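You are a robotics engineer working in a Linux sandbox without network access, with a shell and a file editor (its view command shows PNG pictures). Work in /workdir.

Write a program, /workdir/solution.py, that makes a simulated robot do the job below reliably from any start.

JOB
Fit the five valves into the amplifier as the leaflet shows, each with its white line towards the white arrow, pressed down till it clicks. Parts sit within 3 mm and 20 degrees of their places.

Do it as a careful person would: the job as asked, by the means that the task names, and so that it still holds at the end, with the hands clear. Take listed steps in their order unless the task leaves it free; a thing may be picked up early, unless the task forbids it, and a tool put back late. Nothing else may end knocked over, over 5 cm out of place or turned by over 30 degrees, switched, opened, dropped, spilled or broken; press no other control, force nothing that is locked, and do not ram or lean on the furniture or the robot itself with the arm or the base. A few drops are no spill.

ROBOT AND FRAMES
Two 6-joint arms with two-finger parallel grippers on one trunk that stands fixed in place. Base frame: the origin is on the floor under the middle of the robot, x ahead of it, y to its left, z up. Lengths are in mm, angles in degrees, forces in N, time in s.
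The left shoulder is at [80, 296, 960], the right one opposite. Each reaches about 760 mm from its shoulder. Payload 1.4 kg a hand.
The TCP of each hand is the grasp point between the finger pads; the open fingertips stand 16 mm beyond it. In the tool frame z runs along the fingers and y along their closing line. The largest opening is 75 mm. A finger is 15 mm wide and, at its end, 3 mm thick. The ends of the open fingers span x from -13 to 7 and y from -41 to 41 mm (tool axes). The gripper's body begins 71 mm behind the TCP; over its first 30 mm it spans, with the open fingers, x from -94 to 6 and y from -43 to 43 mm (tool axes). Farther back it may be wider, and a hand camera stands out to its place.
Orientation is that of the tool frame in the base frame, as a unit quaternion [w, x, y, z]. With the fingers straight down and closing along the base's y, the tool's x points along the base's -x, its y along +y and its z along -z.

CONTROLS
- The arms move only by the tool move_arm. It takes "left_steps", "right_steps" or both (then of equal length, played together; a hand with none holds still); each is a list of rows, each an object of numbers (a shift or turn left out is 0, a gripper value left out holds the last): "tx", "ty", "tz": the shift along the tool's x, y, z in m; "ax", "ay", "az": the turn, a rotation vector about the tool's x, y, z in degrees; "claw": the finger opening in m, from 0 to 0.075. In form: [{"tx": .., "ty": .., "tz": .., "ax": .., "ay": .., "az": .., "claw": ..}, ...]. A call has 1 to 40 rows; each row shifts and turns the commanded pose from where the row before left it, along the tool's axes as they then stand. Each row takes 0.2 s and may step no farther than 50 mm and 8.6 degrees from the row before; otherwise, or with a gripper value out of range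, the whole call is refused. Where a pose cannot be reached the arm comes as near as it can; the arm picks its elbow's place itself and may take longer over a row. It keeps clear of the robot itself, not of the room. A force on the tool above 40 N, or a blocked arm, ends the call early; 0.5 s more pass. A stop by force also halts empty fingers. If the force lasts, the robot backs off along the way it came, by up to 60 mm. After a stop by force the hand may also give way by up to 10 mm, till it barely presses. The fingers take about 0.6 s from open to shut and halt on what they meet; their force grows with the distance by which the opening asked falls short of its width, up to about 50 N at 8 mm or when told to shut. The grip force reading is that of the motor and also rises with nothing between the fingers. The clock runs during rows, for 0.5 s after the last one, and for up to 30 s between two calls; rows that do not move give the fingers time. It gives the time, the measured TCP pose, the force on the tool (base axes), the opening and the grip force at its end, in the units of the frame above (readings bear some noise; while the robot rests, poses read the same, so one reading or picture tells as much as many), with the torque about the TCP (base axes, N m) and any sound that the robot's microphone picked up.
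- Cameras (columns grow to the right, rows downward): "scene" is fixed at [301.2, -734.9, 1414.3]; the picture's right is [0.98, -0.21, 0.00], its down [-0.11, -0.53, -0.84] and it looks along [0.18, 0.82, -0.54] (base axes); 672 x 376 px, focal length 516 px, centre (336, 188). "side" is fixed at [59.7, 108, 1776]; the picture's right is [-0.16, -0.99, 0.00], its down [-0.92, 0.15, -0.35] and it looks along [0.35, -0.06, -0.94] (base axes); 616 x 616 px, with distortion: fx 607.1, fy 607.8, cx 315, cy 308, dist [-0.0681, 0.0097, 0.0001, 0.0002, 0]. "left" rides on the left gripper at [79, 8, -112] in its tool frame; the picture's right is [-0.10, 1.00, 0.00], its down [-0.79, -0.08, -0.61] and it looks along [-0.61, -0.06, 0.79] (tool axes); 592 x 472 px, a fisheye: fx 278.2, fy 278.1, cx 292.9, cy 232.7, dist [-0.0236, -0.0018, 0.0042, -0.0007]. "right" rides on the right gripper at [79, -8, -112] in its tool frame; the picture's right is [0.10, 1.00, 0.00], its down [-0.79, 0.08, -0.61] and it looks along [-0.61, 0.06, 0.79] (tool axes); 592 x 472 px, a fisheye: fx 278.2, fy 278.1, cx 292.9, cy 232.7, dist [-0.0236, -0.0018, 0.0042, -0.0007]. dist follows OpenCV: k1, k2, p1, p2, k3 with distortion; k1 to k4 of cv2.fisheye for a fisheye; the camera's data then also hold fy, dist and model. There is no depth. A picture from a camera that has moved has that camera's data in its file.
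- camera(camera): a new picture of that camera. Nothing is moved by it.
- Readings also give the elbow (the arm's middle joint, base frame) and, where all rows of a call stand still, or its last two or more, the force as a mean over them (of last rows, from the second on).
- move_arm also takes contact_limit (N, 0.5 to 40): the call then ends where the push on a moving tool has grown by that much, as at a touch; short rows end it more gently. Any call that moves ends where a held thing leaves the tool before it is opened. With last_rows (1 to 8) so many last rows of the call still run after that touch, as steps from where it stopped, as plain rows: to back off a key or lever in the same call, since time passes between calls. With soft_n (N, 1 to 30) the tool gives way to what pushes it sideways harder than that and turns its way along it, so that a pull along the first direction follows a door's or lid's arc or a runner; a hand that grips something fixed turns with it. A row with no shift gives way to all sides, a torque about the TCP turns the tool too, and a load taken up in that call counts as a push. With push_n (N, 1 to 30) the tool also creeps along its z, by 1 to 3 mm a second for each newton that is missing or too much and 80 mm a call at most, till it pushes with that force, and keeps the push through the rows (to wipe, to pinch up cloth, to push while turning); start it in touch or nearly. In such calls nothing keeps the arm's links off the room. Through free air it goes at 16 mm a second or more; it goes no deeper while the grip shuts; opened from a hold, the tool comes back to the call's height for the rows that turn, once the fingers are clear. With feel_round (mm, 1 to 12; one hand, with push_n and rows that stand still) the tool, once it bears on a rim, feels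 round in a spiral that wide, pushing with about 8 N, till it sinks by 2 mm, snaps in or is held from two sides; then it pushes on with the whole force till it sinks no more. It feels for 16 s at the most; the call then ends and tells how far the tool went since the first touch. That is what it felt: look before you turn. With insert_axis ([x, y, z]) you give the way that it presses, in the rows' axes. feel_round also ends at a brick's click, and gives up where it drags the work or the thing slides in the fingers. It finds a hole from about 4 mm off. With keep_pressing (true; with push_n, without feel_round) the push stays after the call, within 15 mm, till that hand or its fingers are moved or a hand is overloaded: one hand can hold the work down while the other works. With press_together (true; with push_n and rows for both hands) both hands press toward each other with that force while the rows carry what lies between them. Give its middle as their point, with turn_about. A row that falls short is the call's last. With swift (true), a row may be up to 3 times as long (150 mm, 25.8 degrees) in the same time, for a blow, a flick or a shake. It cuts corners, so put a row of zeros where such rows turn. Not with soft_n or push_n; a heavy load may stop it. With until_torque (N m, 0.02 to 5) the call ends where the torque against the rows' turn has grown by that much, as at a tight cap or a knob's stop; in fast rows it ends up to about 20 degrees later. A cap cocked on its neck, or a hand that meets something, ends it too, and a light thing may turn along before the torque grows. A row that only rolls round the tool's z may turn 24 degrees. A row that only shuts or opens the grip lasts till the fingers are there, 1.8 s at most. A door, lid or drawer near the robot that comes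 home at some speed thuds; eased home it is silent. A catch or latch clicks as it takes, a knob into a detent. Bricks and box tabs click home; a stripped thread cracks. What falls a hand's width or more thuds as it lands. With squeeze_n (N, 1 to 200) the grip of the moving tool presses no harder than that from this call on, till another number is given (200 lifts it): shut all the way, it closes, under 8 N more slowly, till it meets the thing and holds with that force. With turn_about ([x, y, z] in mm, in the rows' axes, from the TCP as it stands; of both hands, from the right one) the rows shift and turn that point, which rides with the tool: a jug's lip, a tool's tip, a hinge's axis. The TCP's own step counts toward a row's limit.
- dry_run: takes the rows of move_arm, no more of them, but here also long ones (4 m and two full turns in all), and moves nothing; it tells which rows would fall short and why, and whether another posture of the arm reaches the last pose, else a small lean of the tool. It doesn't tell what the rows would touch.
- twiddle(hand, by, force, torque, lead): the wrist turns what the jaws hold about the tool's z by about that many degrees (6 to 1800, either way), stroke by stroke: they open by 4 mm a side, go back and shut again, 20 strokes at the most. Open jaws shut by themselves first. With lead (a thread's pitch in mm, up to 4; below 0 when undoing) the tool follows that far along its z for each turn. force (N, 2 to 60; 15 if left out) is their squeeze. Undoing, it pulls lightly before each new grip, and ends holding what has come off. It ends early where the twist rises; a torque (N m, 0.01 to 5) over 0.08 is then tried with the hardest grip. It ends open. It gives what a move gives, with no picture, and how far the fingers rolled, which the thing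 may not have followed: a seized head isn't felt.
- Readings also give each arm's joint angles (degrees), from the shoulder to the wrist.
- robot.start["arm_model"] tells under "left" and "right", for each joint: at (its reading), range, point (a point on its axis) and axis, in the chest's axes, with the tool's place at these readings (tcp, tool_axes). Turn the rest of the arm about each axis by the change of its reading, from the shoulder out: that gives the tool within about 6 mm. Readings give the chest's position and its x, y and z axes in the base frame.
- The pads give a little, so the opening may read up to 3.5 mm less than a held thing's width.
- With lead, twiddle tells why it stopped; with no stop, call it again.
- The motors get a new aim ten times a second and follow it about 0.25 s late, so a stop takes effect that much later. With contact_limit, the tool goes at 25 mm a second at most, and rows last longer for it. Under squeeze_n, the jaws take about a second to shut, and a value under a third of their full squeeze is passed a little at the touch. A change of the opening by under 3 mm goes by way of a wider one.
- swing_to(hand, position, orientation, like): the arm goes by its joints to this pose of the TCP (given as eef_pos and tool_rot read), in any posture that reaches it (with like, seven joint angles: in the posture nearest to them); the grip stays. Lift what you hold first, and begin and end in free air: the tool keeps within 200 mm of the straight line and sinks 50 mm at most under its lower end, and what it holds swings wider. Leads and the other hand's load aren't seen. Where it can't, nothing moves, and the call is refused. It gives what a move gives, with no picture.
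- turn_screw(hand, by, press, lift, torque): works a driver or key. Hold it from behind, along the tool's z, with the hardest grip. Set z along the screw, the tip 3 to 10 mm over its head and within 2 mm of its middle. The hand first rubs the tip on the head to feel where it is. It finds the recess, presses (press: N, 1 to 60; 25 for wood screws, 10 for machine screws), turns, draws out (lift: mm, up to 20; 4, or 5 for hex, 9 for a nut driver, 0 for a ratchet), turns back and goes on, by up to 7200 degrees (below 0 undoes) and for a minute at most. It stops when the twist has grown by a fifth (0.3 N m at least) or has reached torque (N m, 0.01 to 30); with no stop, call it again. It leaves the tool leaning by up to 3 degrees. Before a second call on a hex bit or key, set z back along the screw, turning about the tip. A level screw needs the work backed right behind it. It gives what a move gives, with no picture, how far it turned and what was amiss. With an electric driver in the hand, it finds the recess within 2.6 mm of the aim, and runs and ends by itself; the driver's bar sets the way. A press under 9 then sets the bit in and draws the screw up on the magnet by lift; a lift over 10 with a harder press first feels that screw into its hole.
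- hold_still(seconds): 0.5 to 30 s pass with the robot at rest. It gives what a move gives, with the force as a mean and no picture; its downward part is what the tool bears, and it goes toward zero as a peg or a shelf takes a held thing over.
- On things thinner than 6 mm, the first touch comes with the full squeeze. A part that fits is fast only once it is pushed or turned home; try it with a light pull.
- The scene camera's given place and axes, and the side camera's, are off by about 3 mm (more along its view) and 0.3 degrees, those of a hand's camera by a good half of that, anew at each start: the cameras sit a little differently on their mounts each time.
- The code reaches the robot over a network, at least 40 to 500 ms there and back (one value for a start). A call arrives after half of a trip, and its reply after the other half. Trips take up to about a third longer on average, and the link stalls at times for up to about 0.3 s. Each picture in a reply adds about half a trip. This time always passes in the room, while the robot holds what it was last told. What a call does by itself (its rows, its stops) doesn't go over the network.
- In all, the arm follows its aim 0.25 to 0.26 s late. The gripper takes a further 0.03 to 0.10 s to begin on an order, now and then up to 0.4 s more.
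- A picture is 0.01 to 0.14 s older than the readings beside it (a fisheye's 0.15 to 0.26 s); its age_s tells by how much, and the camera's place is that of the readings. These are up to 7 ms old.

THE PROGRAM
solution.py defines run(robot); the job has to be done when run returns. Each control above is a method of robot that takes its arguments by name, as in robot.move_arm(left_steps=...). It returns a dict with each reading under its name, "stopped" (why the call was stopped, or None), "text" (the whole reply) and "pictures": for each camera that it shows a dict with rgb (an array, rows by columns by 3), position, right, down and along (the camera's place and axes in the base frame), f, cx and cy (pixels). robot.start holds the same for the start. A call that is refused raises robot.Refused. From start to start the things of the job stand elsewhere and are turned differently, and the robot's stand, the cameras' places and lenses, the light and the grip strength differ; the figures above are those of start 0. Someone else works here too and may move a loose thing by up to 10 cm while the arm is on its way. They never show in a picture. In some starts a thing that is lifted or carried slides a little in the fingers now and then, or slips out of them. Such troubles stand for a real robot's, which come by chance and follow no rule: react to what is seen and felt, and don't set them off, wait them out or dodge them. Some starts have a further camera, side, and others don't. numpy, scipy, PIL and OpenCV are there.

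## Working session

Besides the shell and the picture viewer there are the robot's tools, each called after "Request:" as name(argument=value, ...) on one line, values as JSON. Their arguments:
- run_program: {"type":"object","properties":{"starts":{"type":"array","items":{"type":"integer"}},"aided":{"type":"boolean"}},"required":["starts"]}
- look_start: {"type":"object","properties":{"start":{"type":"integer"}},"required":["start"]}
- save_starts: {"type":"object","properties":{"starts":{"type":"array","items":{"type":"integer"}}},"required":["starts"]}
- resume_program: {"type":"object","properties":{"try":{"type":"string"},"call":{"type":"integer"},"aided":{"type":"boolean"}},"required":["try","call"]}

Start 0 reads:
time_s: 0.0
left_eef_pos: [311.7, 243.2, 1030.6]
left_tool_rot: [0.004, 0.004, 1.0, 0.002]
left_ft_force: [0.2, 1.1, -0.3]
left_wrist_torque: [-0.02, 0.02, 0.0]
left_gripper_width: 75.1
left_gripper_force: 0.1
left_joint angles: [11.0, 7.0, 0.0, 85.5, 87.2, 90.2, 10.5]
left_elbow: [109.8, 291.8, 1219.2]
right_eef_pos: [269.4, -18.4, 1007.9]
right_tool_rot: [-0.004, -0.008, 1.0, 0.005]
right_ft_force: [-0.6, 0.6, 0.0]
right_wrist_torque: [0.01, -0.01, 0.01]
right_gripper_width: 74.8
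right_gripper_force: 0.0
right_joint angles: [47.8, 24.9, 0.0, 67.8, 87.2, 89.3, 46.9]
right_elbow: [149.0, -205.6, 1199.8]
chest position: [-0.1, 0.1, 960.0]
chest axes: [[1.0, 0.0, 0.0], [0.0, 1.0, 0.0], [0.0, 0.0, 1.0]]
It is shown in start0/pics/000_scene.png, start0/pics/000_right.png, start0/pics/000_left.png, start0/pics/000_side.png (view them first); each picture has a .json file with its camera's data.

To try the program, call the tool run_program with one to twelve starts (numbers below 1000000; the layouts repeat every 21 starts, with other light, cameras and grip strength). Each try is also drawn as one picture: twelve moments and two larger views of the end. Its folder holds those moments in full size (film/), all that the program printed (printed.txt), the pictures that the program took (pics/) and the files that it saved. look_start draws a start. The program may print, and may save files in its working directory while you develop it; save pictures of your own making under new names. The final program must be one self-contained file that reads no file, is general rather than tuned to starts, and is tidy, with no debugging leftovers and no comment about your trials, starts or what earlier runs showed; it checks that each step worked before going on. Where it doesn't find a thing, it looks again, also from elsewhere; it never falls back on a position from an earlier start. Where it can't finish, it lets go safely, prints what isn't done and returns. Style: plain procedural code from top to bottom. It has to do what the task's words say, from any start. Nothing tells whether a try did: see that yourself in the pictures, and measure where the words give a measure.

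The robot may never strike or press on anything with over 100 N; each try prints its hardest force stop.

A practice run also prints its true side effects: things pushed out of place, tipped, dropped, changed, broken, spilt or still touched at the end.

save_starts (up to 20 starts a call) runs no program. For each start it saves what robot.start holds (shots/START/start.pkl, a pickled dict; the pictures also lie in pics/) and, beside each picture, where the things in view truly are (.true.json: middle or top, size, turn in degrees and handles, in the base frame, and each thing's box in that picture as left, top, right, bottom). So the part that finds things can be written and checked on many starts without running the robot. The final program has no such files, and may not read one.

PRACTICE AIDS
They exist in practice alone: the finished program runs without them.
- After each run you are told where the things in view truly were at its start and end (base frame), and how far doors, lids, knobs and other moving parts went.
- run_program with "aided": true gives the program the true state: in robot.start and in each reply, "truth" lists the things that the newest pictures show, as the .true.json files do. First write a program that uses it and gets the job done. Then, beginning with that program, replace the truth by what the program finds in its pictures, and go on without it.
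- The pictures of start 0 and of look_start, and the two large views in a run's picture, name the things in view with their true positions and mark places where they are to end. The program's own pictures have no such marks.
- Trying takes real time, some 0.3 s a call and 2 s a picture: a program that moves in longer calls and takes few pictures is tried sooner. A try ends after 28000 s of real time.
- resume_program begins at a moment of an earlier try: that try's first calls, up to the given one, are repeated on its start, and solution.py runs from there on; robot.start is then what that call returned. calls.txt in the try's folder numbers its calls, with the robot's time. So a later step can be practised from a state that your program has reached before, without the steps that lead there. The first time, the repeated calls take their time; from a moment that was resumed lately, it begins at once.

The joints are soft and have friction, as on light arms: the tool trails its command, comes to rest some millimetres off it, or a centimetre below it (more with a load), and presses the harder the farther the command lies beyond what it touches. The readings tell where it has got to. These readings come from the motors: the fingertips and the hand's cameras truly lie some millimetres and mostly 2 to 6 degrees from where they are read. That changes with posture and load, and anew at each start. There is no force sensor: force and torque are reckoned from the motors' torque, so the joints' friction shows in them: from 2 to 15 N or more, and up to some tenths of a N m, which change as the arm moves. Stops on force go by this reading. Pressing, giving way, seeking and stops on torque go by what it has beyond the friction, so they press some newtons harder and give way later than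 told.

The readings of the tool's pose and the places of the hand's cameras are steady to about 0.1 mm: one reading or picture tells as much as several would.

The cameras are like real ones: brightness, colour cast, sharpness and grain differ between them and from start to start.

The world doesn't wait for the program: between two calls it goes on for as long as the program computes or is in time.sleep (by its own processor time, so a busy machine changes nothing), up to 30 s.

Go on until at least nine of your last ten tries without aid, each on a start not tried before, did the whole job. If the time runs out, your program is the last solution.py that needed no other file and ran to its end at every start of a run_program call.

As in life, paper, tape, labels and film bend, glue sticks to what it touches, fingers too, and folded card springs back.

```bash
cd /workdir; ls -laR . | head -50; cat start0/pics/*.json; nproc; free -g; python3 -c "import cv2, scipy, numpy; print(cv2.__version__, scipy.__version__, numpy.__version__)"
```

```text
.:
total 16
drwxr-xr-x  4 agent agent 4096 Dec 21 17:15 .
drwxr-xr-x 22 root  root  4096 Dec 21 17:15 ..
drwxr-xr-x  2 agent agent 4096 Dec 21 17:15 pics
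drwxr-xr-x  3 agent agent 4096 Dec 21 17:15 start0

./pics:
total 8
drwxr-xr-x 2 agent agent 4096 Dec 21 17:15 .
drwxr-xr-x 4 agent agent 4096 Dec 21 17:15 ..

./start0:
total 12
drwxr-xr-x 3 agent agent 4096 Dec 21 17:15 .
drwxr-xr-x 4 agent agent 4096 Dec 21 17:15 ..
drwxr-xr-x 2 agent agent 4096 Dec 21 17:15 pics

./start0/pics:
total 1628
drwxr-xr-x 2 agent agent   4096 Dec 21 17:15 .
drwxr-xr-x 3 agent agent   4096 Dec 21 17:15 ..
-rw-r--r-- 1 agent agent    274 Jan  1  1970 000_left.json
-rw-r--r-- 1 agent agent 371795 Jan  1  1970 000_left.png
-rw-r--r-- 1 agent agent    274 Jan  1  1970 000_right.json
-rw-r--r-- 1 agent agent 385514 Jan  1  1970 000_right.png
-rw-r--r-- 1 agent agent    197 Jan  1  1970 000_scene.json
-rw-r--r-- 1 agent agent 371762 Jan  1  1970 000_scene.png
-rw-r--r-- 1 agent agent    271 Jan  1  1970 000_side.json
-rw-r--r-- 1 agent agent 505728 Jan  1  1970 000_side.png
{"position": [231.9, 252.1, 1141.6], "right": [0.106, 0.9943, 0.0042], "down": [0.7812, -0.0859, 0.6183], "along": [0.6152, -0.0622, -0.7859], "f": 278.2, "cx": 292.9, "cy": 232.7, "fy": 278.1, "dist": [-0.0236, -0.0018, 0.0042, -0.0007], "model": "fisheye", "age_s": 0.239}{"position": [191.0, -28.3, 1120.4], "right": [-0.1127, 0.9935, 0.0108], "down": [0.7893, 0.0829, 0.6084], "along": [0.6036, 0.0771, -0.7935], "f": 278.2, "cx": 292.9, "cy": 232.7, "fy": 278.1, "dist": [-0.0236, -0.0018, 0.0042, -0.0007], "model": "fisheye", "age_s": 0.233}{"position": [301.2, -734.9, 1414.3], "right": [0.9773, -0.2121, 0.0], "down": [-0.1146, -0.5279, -0.8415], "along": [0.1785, 0.8224, -0.5402], "f": 516.5, "cx": 336.0, "cy": 188.0, "age_s": 0.121}{"position": [59.7, 108.0, 1776.0], "right": [-0.1623, -0.9867, 0.0], "down": [-0.9226, 0.1518, -0.3547], "along": [0.35, -0.0576, -0.935], "f":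 607.1, "cx": 315.0, "cy": 308.0, "fy": 607.8, "dist": [-0.0681, 0.0097, 0.0001, 0.0002, 0], "model": "radial", "age_s": 0.111}2
               total        used        free      shared  buff/cache   available
Mem:               3           0           3           0           0           3
Swap:              0           0           0
4.12.0 1.16.1 2.3.5
```

View /workdir/start0/pics/000_scene.png

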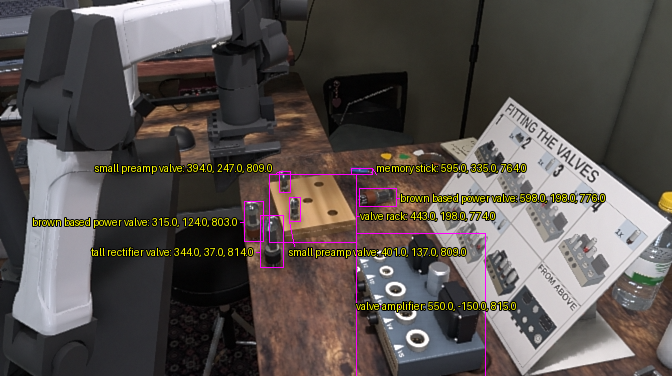

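View /workdir/start0/pics/000_right.png

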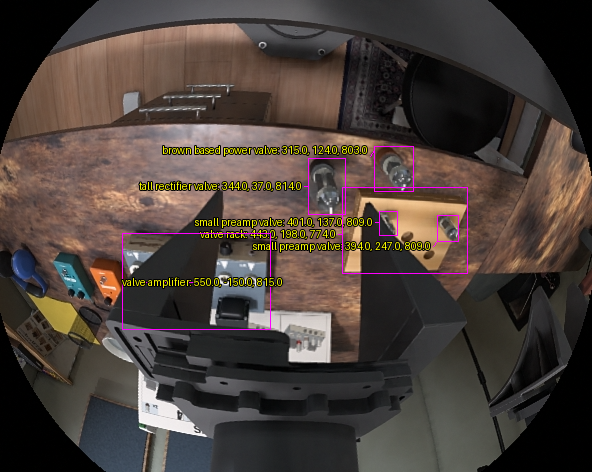

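View /workdir/start0/pics/000_left.png

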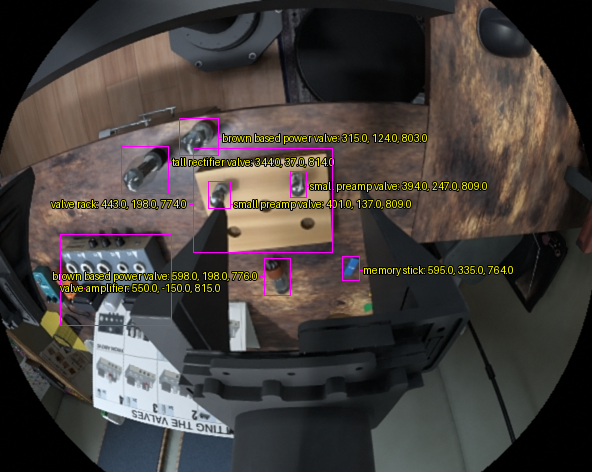

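View /workdir/start0/pics/000_side.png

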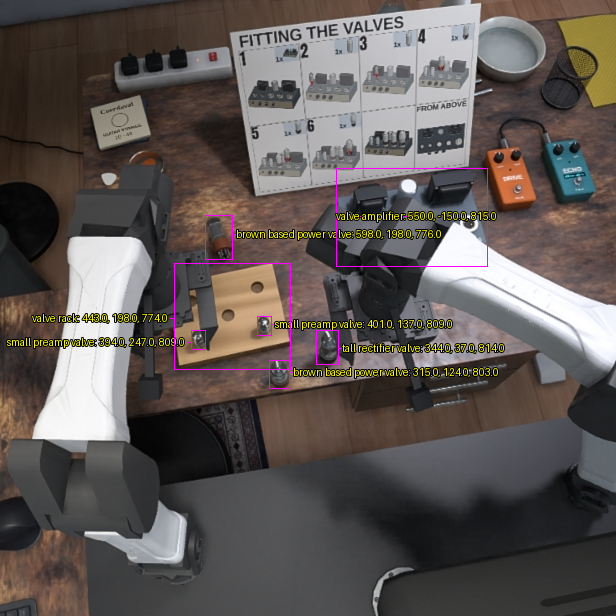

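Request:
save_starts(starts=[0,1,2,3,4,5,6,7,8,9,10,11,12,13,14,15,16,17,18,19])

```text
shots/0: start.pkl, pics/000_scene.true.json, pics/000_right.true.json, pics/000_left.true.json, pics/000_side.true.json
shots/1: start.pkl, pics/000_scene.true.json, pics/000_right.true.json, pics/000_left.true.json, pics/000_side.true.json
shots/2: start.pkl, pics/000_scene.true.json, pics/000_right.true.json, pics/000_left.true.json, pics/000_side.true.json
shots/3: start.pkl, pics/000_scene.true.json, pics/000_right.true.json, pics/000_left.true.json, pics/000_side.true.json
shots/4: start.pkl, pics/000_scene.true.json, pics/000_right.true.json, pics/000_left.true.json, pics/000_side.true.json
shots/5: start.pkl, pics/000_scene.true.json, pics/000_right.true.json, pics/000_left.true.json, pics/000_side.true.json
shots/6: start.pkl, pics/000_scene.true.json, pics/000_right.true.json, pics/000_left.true.json, pics/000_side.true.json
shots/7: start.pkl, pics/000_scene.true.json, pics/000_right.true.json, pics/000_left.true.json, pics/000_side.true.json
shots/8: start.pkl, pics/000_scene.true.json, pics/000_right.true.json, pics/000_left.true.json, pics/000_side.true.json
shots/9: start.pkl, pics/000_scene.true.json, pics/000_right.true.json, pics/000_left.true.json, pics/000_side.true.json
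shots/10: start.pkl, pics/000_scene.true.json, pics/000_right.true.json, pics/000_left.true.json, pics/000_side.true.json
shots/11: start.pkl, pics/000_scene.true.json, pics/000_right.true.json, pics/000_left.true.json, pics/000_side.true.json
shots/12: start.pkl, pics/000_scene.true.json, pics/000_right.true.json, pics/000_left.true.json, pics/000_side.true.json
shots/13: start.pkl, pics/000_scene.true.json, pics/000_right.true.json, pics/000_left.true.json, pics/000_side.true.json
shots/14: start.pkl, pics/000_scene.true.json, pics/000_right.true.json, pics/000_left.true.json, pics/000_side.true.json
shots/15: start.pkl, pics/000_scene.true.json, pics/000_right.true.json, pics/000_left.true.json, pics/000_side.true.json
shots/16: start.pkl, pics/000_scene.true.json, pics/000_right.true.json, pics/000_left.true.json, pics/000_side.true.json
shots/17: start.pkl, pics/000_scene.true.json, pics/000_right.true.json, pics/000_left.true.json, pics/000_side.true.json
shots/18: start.pkl, pics/000_scene.true.json, pics/000_right.true.json, pics/000_left.true.json, pics/000_side.true.json
shots/19: start.pkl, pics/000_scene.true.json, pics/000_right.true.json, pics/000_left.true.json, pics/000_side.true.json
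```

```bash
cd /workdir; ls -R shots/0; cat shots/0/pics/000_scene.true.json; echo; cat shots/0/pics/000_side.true.json; python3 -c "
import pickle
d=pickle.load(open('shots/0/start.pkl','rb'))
for k,v in d.items():
    if k=='pictures':
        for c,p in v.items(): print(c,{a:(b.shape if a=='rgb' else b) for a,b in p.items()})
    else: print(k,':',v)
"
```

```text
shots/0:
pics
start.pkl

shots/0/pics:
000_left.json
000_left.png
000_left.true.json
000_right.json
000_right.png
000_right.true.json
000_scene.json
000_scene.png
000_scene.true.json
000_side.json
000_side.png
000_side.true.json
{"time_s": 0.0, "things": [{"name": "small preamp valve", "centre": [401.0, 137.0, 809.0], "size": [21.0, 21.0, 56.0], "yaw": -61.0, "tilt": 0, "foot_top_z": [781.0, 837.0], "box": [289, 197, 300, 221]}, {"name": "small preamp valve", "centre": [394.0, 247.0, 809.0], "size": [21.0, 21.0, 56.0], "yaw": -116.0, "tilt": 0, "foot_top_z": [781.0, 837.0], "box": [279, 171, 290, 192]}, {"name": "brown based power valve", "centre": [315.0, 124.0, 803.0], "size": [32.0, 32.0, 87.0], "yaw": 92.0, "tilt": 0, "foot_top_z": [760.0, 847.0], "box": [244, 201, 263, 241]}, {"name": "brown based power valve", "centre": [598.0, 198.0, 776.0], "size": [32.0, 32.0, 87.0], "yaw": 101.0, "tilt": 92, "foot_top_z": [758.0, 794.0], "box": [359, 188, 396, 206]}, {"name": "tall rectifier valve", "centre": [344.0, 37.0, 814.0], "size": [43.0, 43.0, 108.0], "yaw": 103.0, "tilt": 0, "foot_top_z": [760.0, 868.0], "box": [260, 215, 283, 267]}, {"name": "valve rack", "centre": [443.0, 198.0, 774.0], "size": [190.0, 150.0, 28.0], "yaw": -86.0, "tilt": 0, "foot_top_z": [760.0, 788.0], "box": [269, 174, 356, 242]}, {"name": "valve amplifier", "centre": [550.0, -150.0, 815.0], "size": [250.0, 149.0, 110.0], "yaw": -90.0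, "tilt": 0, "foot_top_z": [760.0, 870.0], "box": [356, 233, 485, 376]}, {"name": "memory stick", "centre": [595.0, 335.0, 764.0], "size": [17.0, 8.0, 53.0], "yaw": 70.0, "tilt": 90, "foot_top_z": [760.0, 767.0], "box": [351, 168, 372, 174]}]}
{"time_s": 0.0, "things": [{"name": "small preamp valve", "centre": [401.0, 137.0, 809.0], "size": [21.0, 21.0, 56.0], "yaw": -61.0, "tilt": 0, "foot_top_z": [781.0, 837.0], "box": [257, 316, 271, 335]}, {"name": "small preamp valve", "centre": [394.0, 247.0, 809.0], "size": [21.0, 21.0, 56.0], "yaw": -116.0, "tilt": 0, "foot_top_z": [781.0, 837.0], "box": [191, 330, 205, 349]}, {"name": "brown based power valve", "centre": [315.0, 124.0, 803.0], "size": [32.0, 32.0, 87.0], "yaw": 92.0, "tilt": 0, "foot_top_z": [760.0, 847.0], "box": [269, 360, 289, 388]}, {"name": "brown based power valve", "centre": [598.0, 198.0, 776.0], "size": [32.0, 32.0, 87.0], "yaw": 101.0, "tilt": 92, "foot_top_z": [758.0, 794.0], "box": [205, 215, 232, 259]}, {"name": "tall rectifier valve", "centre": [344.0, 37.0, 814.0], "size": [43.0, 43.0, 108.0], "yaw": 103.0, "tilt": 0, "foot_top_z": [760.0, 868.0], "box": [316, 330, 338, 364]}, {"name": "valve rack", "centre": [443.0, 198.0, 774.0], "size": [190.0, 150.0, 28.0], "yaw": -86.0, "tilt": 0, "foot_top_z": [760.0, 788.0], "box": [174, 263, 290, 369]}, {"name": "valve amplifier", "centre": [550.0, -150.0, 815.0], "size": [250.0, 149.0, 110.0], "yaw": -90.0, "tilt": 0, "foot_top_z": [760.0, 870.0], "box": [336, 168, 487, 266]}, {"name": "memory stick", "centre": [595.0, 335.0, 764.0], "size": [17.0, 8.0, 53.0], "yaw": 70.0, "tilt": 90, "foot_top_z": [760.0, 767.0]}]}stopped : None
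text : time_s: 0.0
left_eef_pos: [311.7, 243.2, 1030.6]
left_tool_rot: [0.004, 0.004, 1.0, 0.002]
left_ft_force: [0.2, 1.1, -0.3]
left_wrist_torque: [-0.02, 0.02, 0.0]
left_gripper_width: 75.1
left_gripper_force: 0.1
left_joint angles: [11.0, 7.0, 0.0, 85.5, 87.2, 90.2, 10.5]
left_elbow: [109.8, 291.8, 1219.2]
right_eef_pos: [269.4, -18.4, 1007.9]
right_tool_rot: [-0.004, -0.008, 1.0, 0.005]
right_ft_force: [-0.6, 0.6, 0.0]
right_wrist_torque: [0.01, -0.01, 0.01]
right_gripper_width: 74.8
right_gripper_force: 0.0
right_joint angles: [47.8, 24.9, 0.0, 67.8, 87.2, 89.3, 46.9]
right_elbow: [149.0, -205.6, 1199.8]
chest position: [-0.1, 0.1, 960.0]
chest axes: [[1.0, 0.0, 0.0], [0.0, 1.0, 0.0], [0.0, 0.0, 1.0]]
time_s : 0.0
left_eef_pos : [311.7, 243.2, 1030.6]
left_tool_rot : [0.004, 0.004, 1.0, 0.002]
left_ft_force : [0.2, 1.1, -0.3]
left_wrist_torque : [-0.02, 0.02, 0.0]
left_gripper_width : 75.1
left_gripper_force : 0.1
left_joint angles : [11.0, 7.0, 0.0, 85.5, 87.2, 90.2, 10.5]
left_elbow : [109.8, 291.8, 1219.2]
right_eef_pos : [269.4, -18.4, 1007.9]
right_tool_rot : [-0.004, -0.008, 1.0, 0.005]
right_ft_force : [-0.6, 0.6, 0.0]
right_wrist_torque : [0.01, -0.01, 0.01]
right_gripper_width : 74.8
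right_gripper_force : 0.0
right_joint angles : [47.8, 24.9, 0.0, 67.8, 87.2, 89.3, 46.9]
right_elbow : [149.0, -205.6, 1199.8]
chest position : [-0.1, 0.1, 960.0]
chest axes : [[1.0, 0.0, 0.0], [0.0, 1.0, 0.0], [0.0, 0.0, 1.0]]
scene {'position': array([ 301.2, -734.9, 1414.3]), 'right': array([ 0.9773, -0.2121,  0.    ]), 'down': array([-0.1146, -0.5279, -0.8415]), 'along': array([ 0.1785,  0.8224, -0.5402]), 'f': 516.5, 'cx': 336.0, 'cy': 188.0, 'age_s': 0.121, 'rgb': (376, 672, 3)}
right {'position': array([ 191. ,  -28.3, 1120.4]), 'right': array([-0.1127,  0.9935,  0.0108]), 'down': array([0.7893, 0.0829, 0.6084]), 'along': array([ 0.6036,  0.0771, -0.7935]), 'f': 278.2, 'cx': 292.9, 'cy': 232.7, 'fy': 278.1, 'dist': array([-0.0236, -0.0018,  0.0042, -0.0007]), 'model': 'fisheye', 'age_s': 0.233, 'rgb': (472, 592, 3)}
left {'position': array([ 231.9,  252.1, 1141.6]), 'right': array([0.106 , 0.9943, 0.0042]), 'down': array([ 0.7812, -0.0859,  0.6183]), 'along': array([ 0.6152, -0.0622, -0.7859]), 'f': 278.2, 'cx': 292.9, 'cy': 232.7, 'fy': 278.1, 'dist': array([-0.0236, -0.0018,  0.0042, -0.0007]), 'model': 'fisheye', 'age_s': 0.239, 'rgb': (472, 592, 3)}
side {'position': array([  59.7,  108. , 1776. ]), 'right': array([-0.1623, -0.9867,  0.    ]), 'down': array([-0.9226,  0.1518, -0.3547]), 'along': array([ 0.35  , -0.0576, -0.935 ]), 'f': 607.1, 'cx': 315.0, 'cy': 308.0, 'fy': 607.8, 'dist': array([-0.0681,  0.0097,  0.0001,  0.0002,  0.    ]), 'model': 'radial', 'age_s': 0.111, 'rgb': (616, 616, 3)}
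arm_model : {'left': {'at': [11.04, 7.02, 0.0, 85.48, 87.16, 90.22, 10.54], 'range': [[-148.0, 173.0], [-88.0, 118.0], [0.0, 0.0], [2.0, 175.0], [-88.0, 88.0], [2.0, 178.0], [-118.0, 118.0]], 'point': [[60.0, 300.0, -40.9], [79.6, 296.1, 0.0], [79.6, 296.1, 0.0], [111.3, 290.0, 262.0], [354.1, 242.6, 311.3], [393.3, 234.9, 237.5], [354.8, 242.6, 202.0]], 'axis': [[0.0, 0.0, -1.0], [0.1916, 0.9815, 0.0], [0.0, 0.0, 0.0], [0.1916, 0.9815, 0.0], [0.1916, 0.9815, 0.0], [0.9815, -0.1915, 0.0059], [-0.0065, -0.0026, 1.0]], 'slides': [False, False, False, False, False, False, False], 'tcp': [311.6, 243.3, 70.7], 'tool_axes': [[-0.9999, 0.0087, -0.0065], [0.0087, 1.0, 0.0027], [0.0065, 0.0026, -1.0]]}, 'right': {'at': [47.75, 24.91, 0.0, 67.76, 87.21, 89.3, 46.86], 'range': [[-148.0, 173.0], [-88.0, 118.0], [0.0, 0.0], [2.0, 175.0], [-88.0, 88.0], [2.0, 178.0], [-118.0, 118.0]], 'point': [[60.0, -300.0, -40.9], [73.4, -285.2, 0.0], [73.4, -285.2, 0.0], [148.2, -202.9, 239.4], [314.6, -19.6, 288.0], [341.3, 9.7, 214.1], [314.5, -19.2, 178.7]], 'axis': [[0.0, 0.0, 1.0], [-0.7403, 0.6723, 0.0], [0.0, 0.0, 0.0], [-0.7403, 0.6723, 0.0], [-0.7403, 0.6723, 0.0], [-0.6723, -0.7403, -0.0021], [-0.0077, 0.0097, -0.9999]], 'slides': [False, False, False, False, False, False, False], 'tcp': [269.5, -18.6, 48.0], 'tool_axes': [[-0.9999, -0.0156, 0.0075], [-0.0155, 0.9998, 0.0099], [-0.0077, 0.0097, -0.9999]]}}
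```

Request:
save_starts(starts=[20,21,22,23,24,25,26,27,28,29,30,31,32,33,34,35,36,37,38,39])

```text
shots/20: start.pkl, pics/000_scene.true.json, pics/000_right.true.json, pics/000_left.true.json, pics/000_side.true.json
shots/21: start.pkl, pics/000_scene.true.json, pics/000_right.true.json, pics/000_left.true.json, pics/000_side.true.json
shots/22: start.pkl, pics/000_scene.true.json, pics/000_right.true.json, pics/000_left.true.json, pics/000_side.true.json
shots/23: start.pkl, pics/000_scene.true.json, pics/000_right.true.json, pics/000_left.true.json, pics/000_side.true.json
shots/24: start.pkl, pics/000_scene.true.json, pics/000_right.true.json, pics/000_left.true.json, pics/000_side.true.json
shots/25: start.pkl, pics/000_scene.true.json, pics/000_right.true.json, pics/000_left.true.json, pics/000_side.true.json
shots/26: start.pkl, pics/000_scene.true.json, pics/000_right.true.json, pics/000_left.true.json, pics/000_side.true.json
shots/27: start.pkl, pics/000_scene.true.json, pics/000_right.true.json, pics/000_left.true.json, pics/000_side.true.json
shots/28: start.pkl, pics/000_scene.true.json, pics/000_right.true.json, pics/000_left.true.json, pics/000_side.true.json
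shots/29: start.pkl, pics/000_scene.true.json, pics/000_right.true.json, pics/000_left.true.json, pics/000_side.true.json
shots/30: start.pkl, pics/000_scene.true.json, pics/000_right.true.json, pics/000_left.true.json, pics/000_side.true.json
shots/31: start.pkl, pics/000_scene.true.json, pics/000_right.true.json, pics/000_left.true.json, pics/000_side.true.json
shots/32: start.pkl, pics/000_scene.true.json, pics/000_right.true.json, pics/000_left.true.json, pics/000_side.true.json
shots/33: start.pkl, pics/000_scene.true.json, pics/000_right.true.json, pics/000_left.true.json, pics/000_side.true.json
shots/34: start.pkl, pics/000_scene.true.json, pics/000_right.true.json, pics/000_left.true.json, pics/000_side.true.json
shots/35: start.pkl, pics/000_scene.true.json, pics/000_right.true.json, pics/000_left.true.json, pics/000_side.true.json
shots/36: start.pkl, pics/000_scene.true.json, pics/000_right.true.json, pics/000_left.true.json, pics/000_side.true.json
shots/37: start.pkl, pics/000_scene.true.json, pics/000_right.true.json, pics/000_left.true.json, pics/000_side.true.json
shots/38: start.pkl, pics/000_scene.true.json, pics/000_right.true.json, pics/000_left.true.json, pics/000_side.true.json
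shots/39: start.pkl, pics/000_scene.true.json, pics/000_right.true.json, pics/000_left.true.json, pics/000_side.true.json
```

```bash
cd /workdir; cat > summ.py <<'E'
import json,glob,pickle,numpy as np
for s in range(40):
    d=pickle.load(open(f'shots/{s}/start.pkl','rb'))
    T={}
    for f in glob.glob(f'shots/{s}/pics/*.true.json'):
        for t in json.load(open(f))['things']:
            T[(t['name'],tuple(t['centre']))]=t
    print('==',s,list(d['pictures']),d['left_eef_pos'],d['right_eef_pos'],d['chest position'], 'scene',d['pictures']['scene']['position'],d['pictures']['scene']['f'],d['pictures']['scene']['rgb'].shape)
    for k,t in sorted(T.items()):
        print('   ',t['name'],t['centre'],t['size'],t['yaw'],t['tilt'],t['foot_top_z'])
E
python3 summ.py | head -220
```

```text
== 0 ['scene', 'right', 'left', 'side'] [311.7, 243.2, 1030.6] [269.4, -18.4, 1007.9] [-0.1, 0.1, 960.0] scene [ 301.2 -734.9 1414.3] 516.5 (376, 672, 3)
    brown based power valve [315.0, 124.0, 803.0] [32.0, 32.0, 87.0] 92.0 0 [760.0, 847.0]
    brown based power valve [598.0, 198.0, 776.0] [32.0, 32.0, 87.0] 101.0 92 [758.0, 794.0]
    memory stick [595.0, 335.0, 764.0] [17.0, 8.0, 53.0] 70.0 90 [760.0, 767.0]
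    small preamp valve [394.0, 247.0, 809.0] [21.0, 21.0, 56.0] -116.0 0 [781.0, 837.0]
    small preamp valve [401.0, 137.0, 809.0] [21.0, 21.0, 56.0] -61.0 0 [781.0, 837.0]
    tall rectifier valve [344.0, 37.0, 814.0] [43.0, 43.0, 108.0] 103.0 0 [760.0, 868.0]
    valve amplifier [550.0, -150.0, 815.0] [250.0, 149.0, 110.0] -90.0 0 [760.0, 870.0]
    valve rack [443.0, 198.0, 774.0] [190.0, 150.0, 28.0] -86.0 0 [760.0, 788.0]
== 1 ['scene', 'right', 'left', 'side'] [285.7, 271.4, 1007.4] [396.6, -297.5, 883.2] [0.0, -0.1, 960.0] scene [ 106.5 -461.  1648.1] 507.9 (376, 672, 3)
    brown based power valve [317.0, 138.0, 803.0] [32.0, 32.0, 87.0] 95.0 0 [760.0, 847.0]
    brown based power valve [333.0, 313.0, 803.0] [32.0, 32.0, 87.0] 63.0 0 [760.0, 847.0]Traceback (most recent call last):
  File "/workdir/summ.py", line 10, in <module>
    print('   ',t['name'],t['centre'],t['size'],t['yaw'],t['tilt'],t['foot_top_z'])
                                      ~^^^^^^^^
KeyError: 'size'
```

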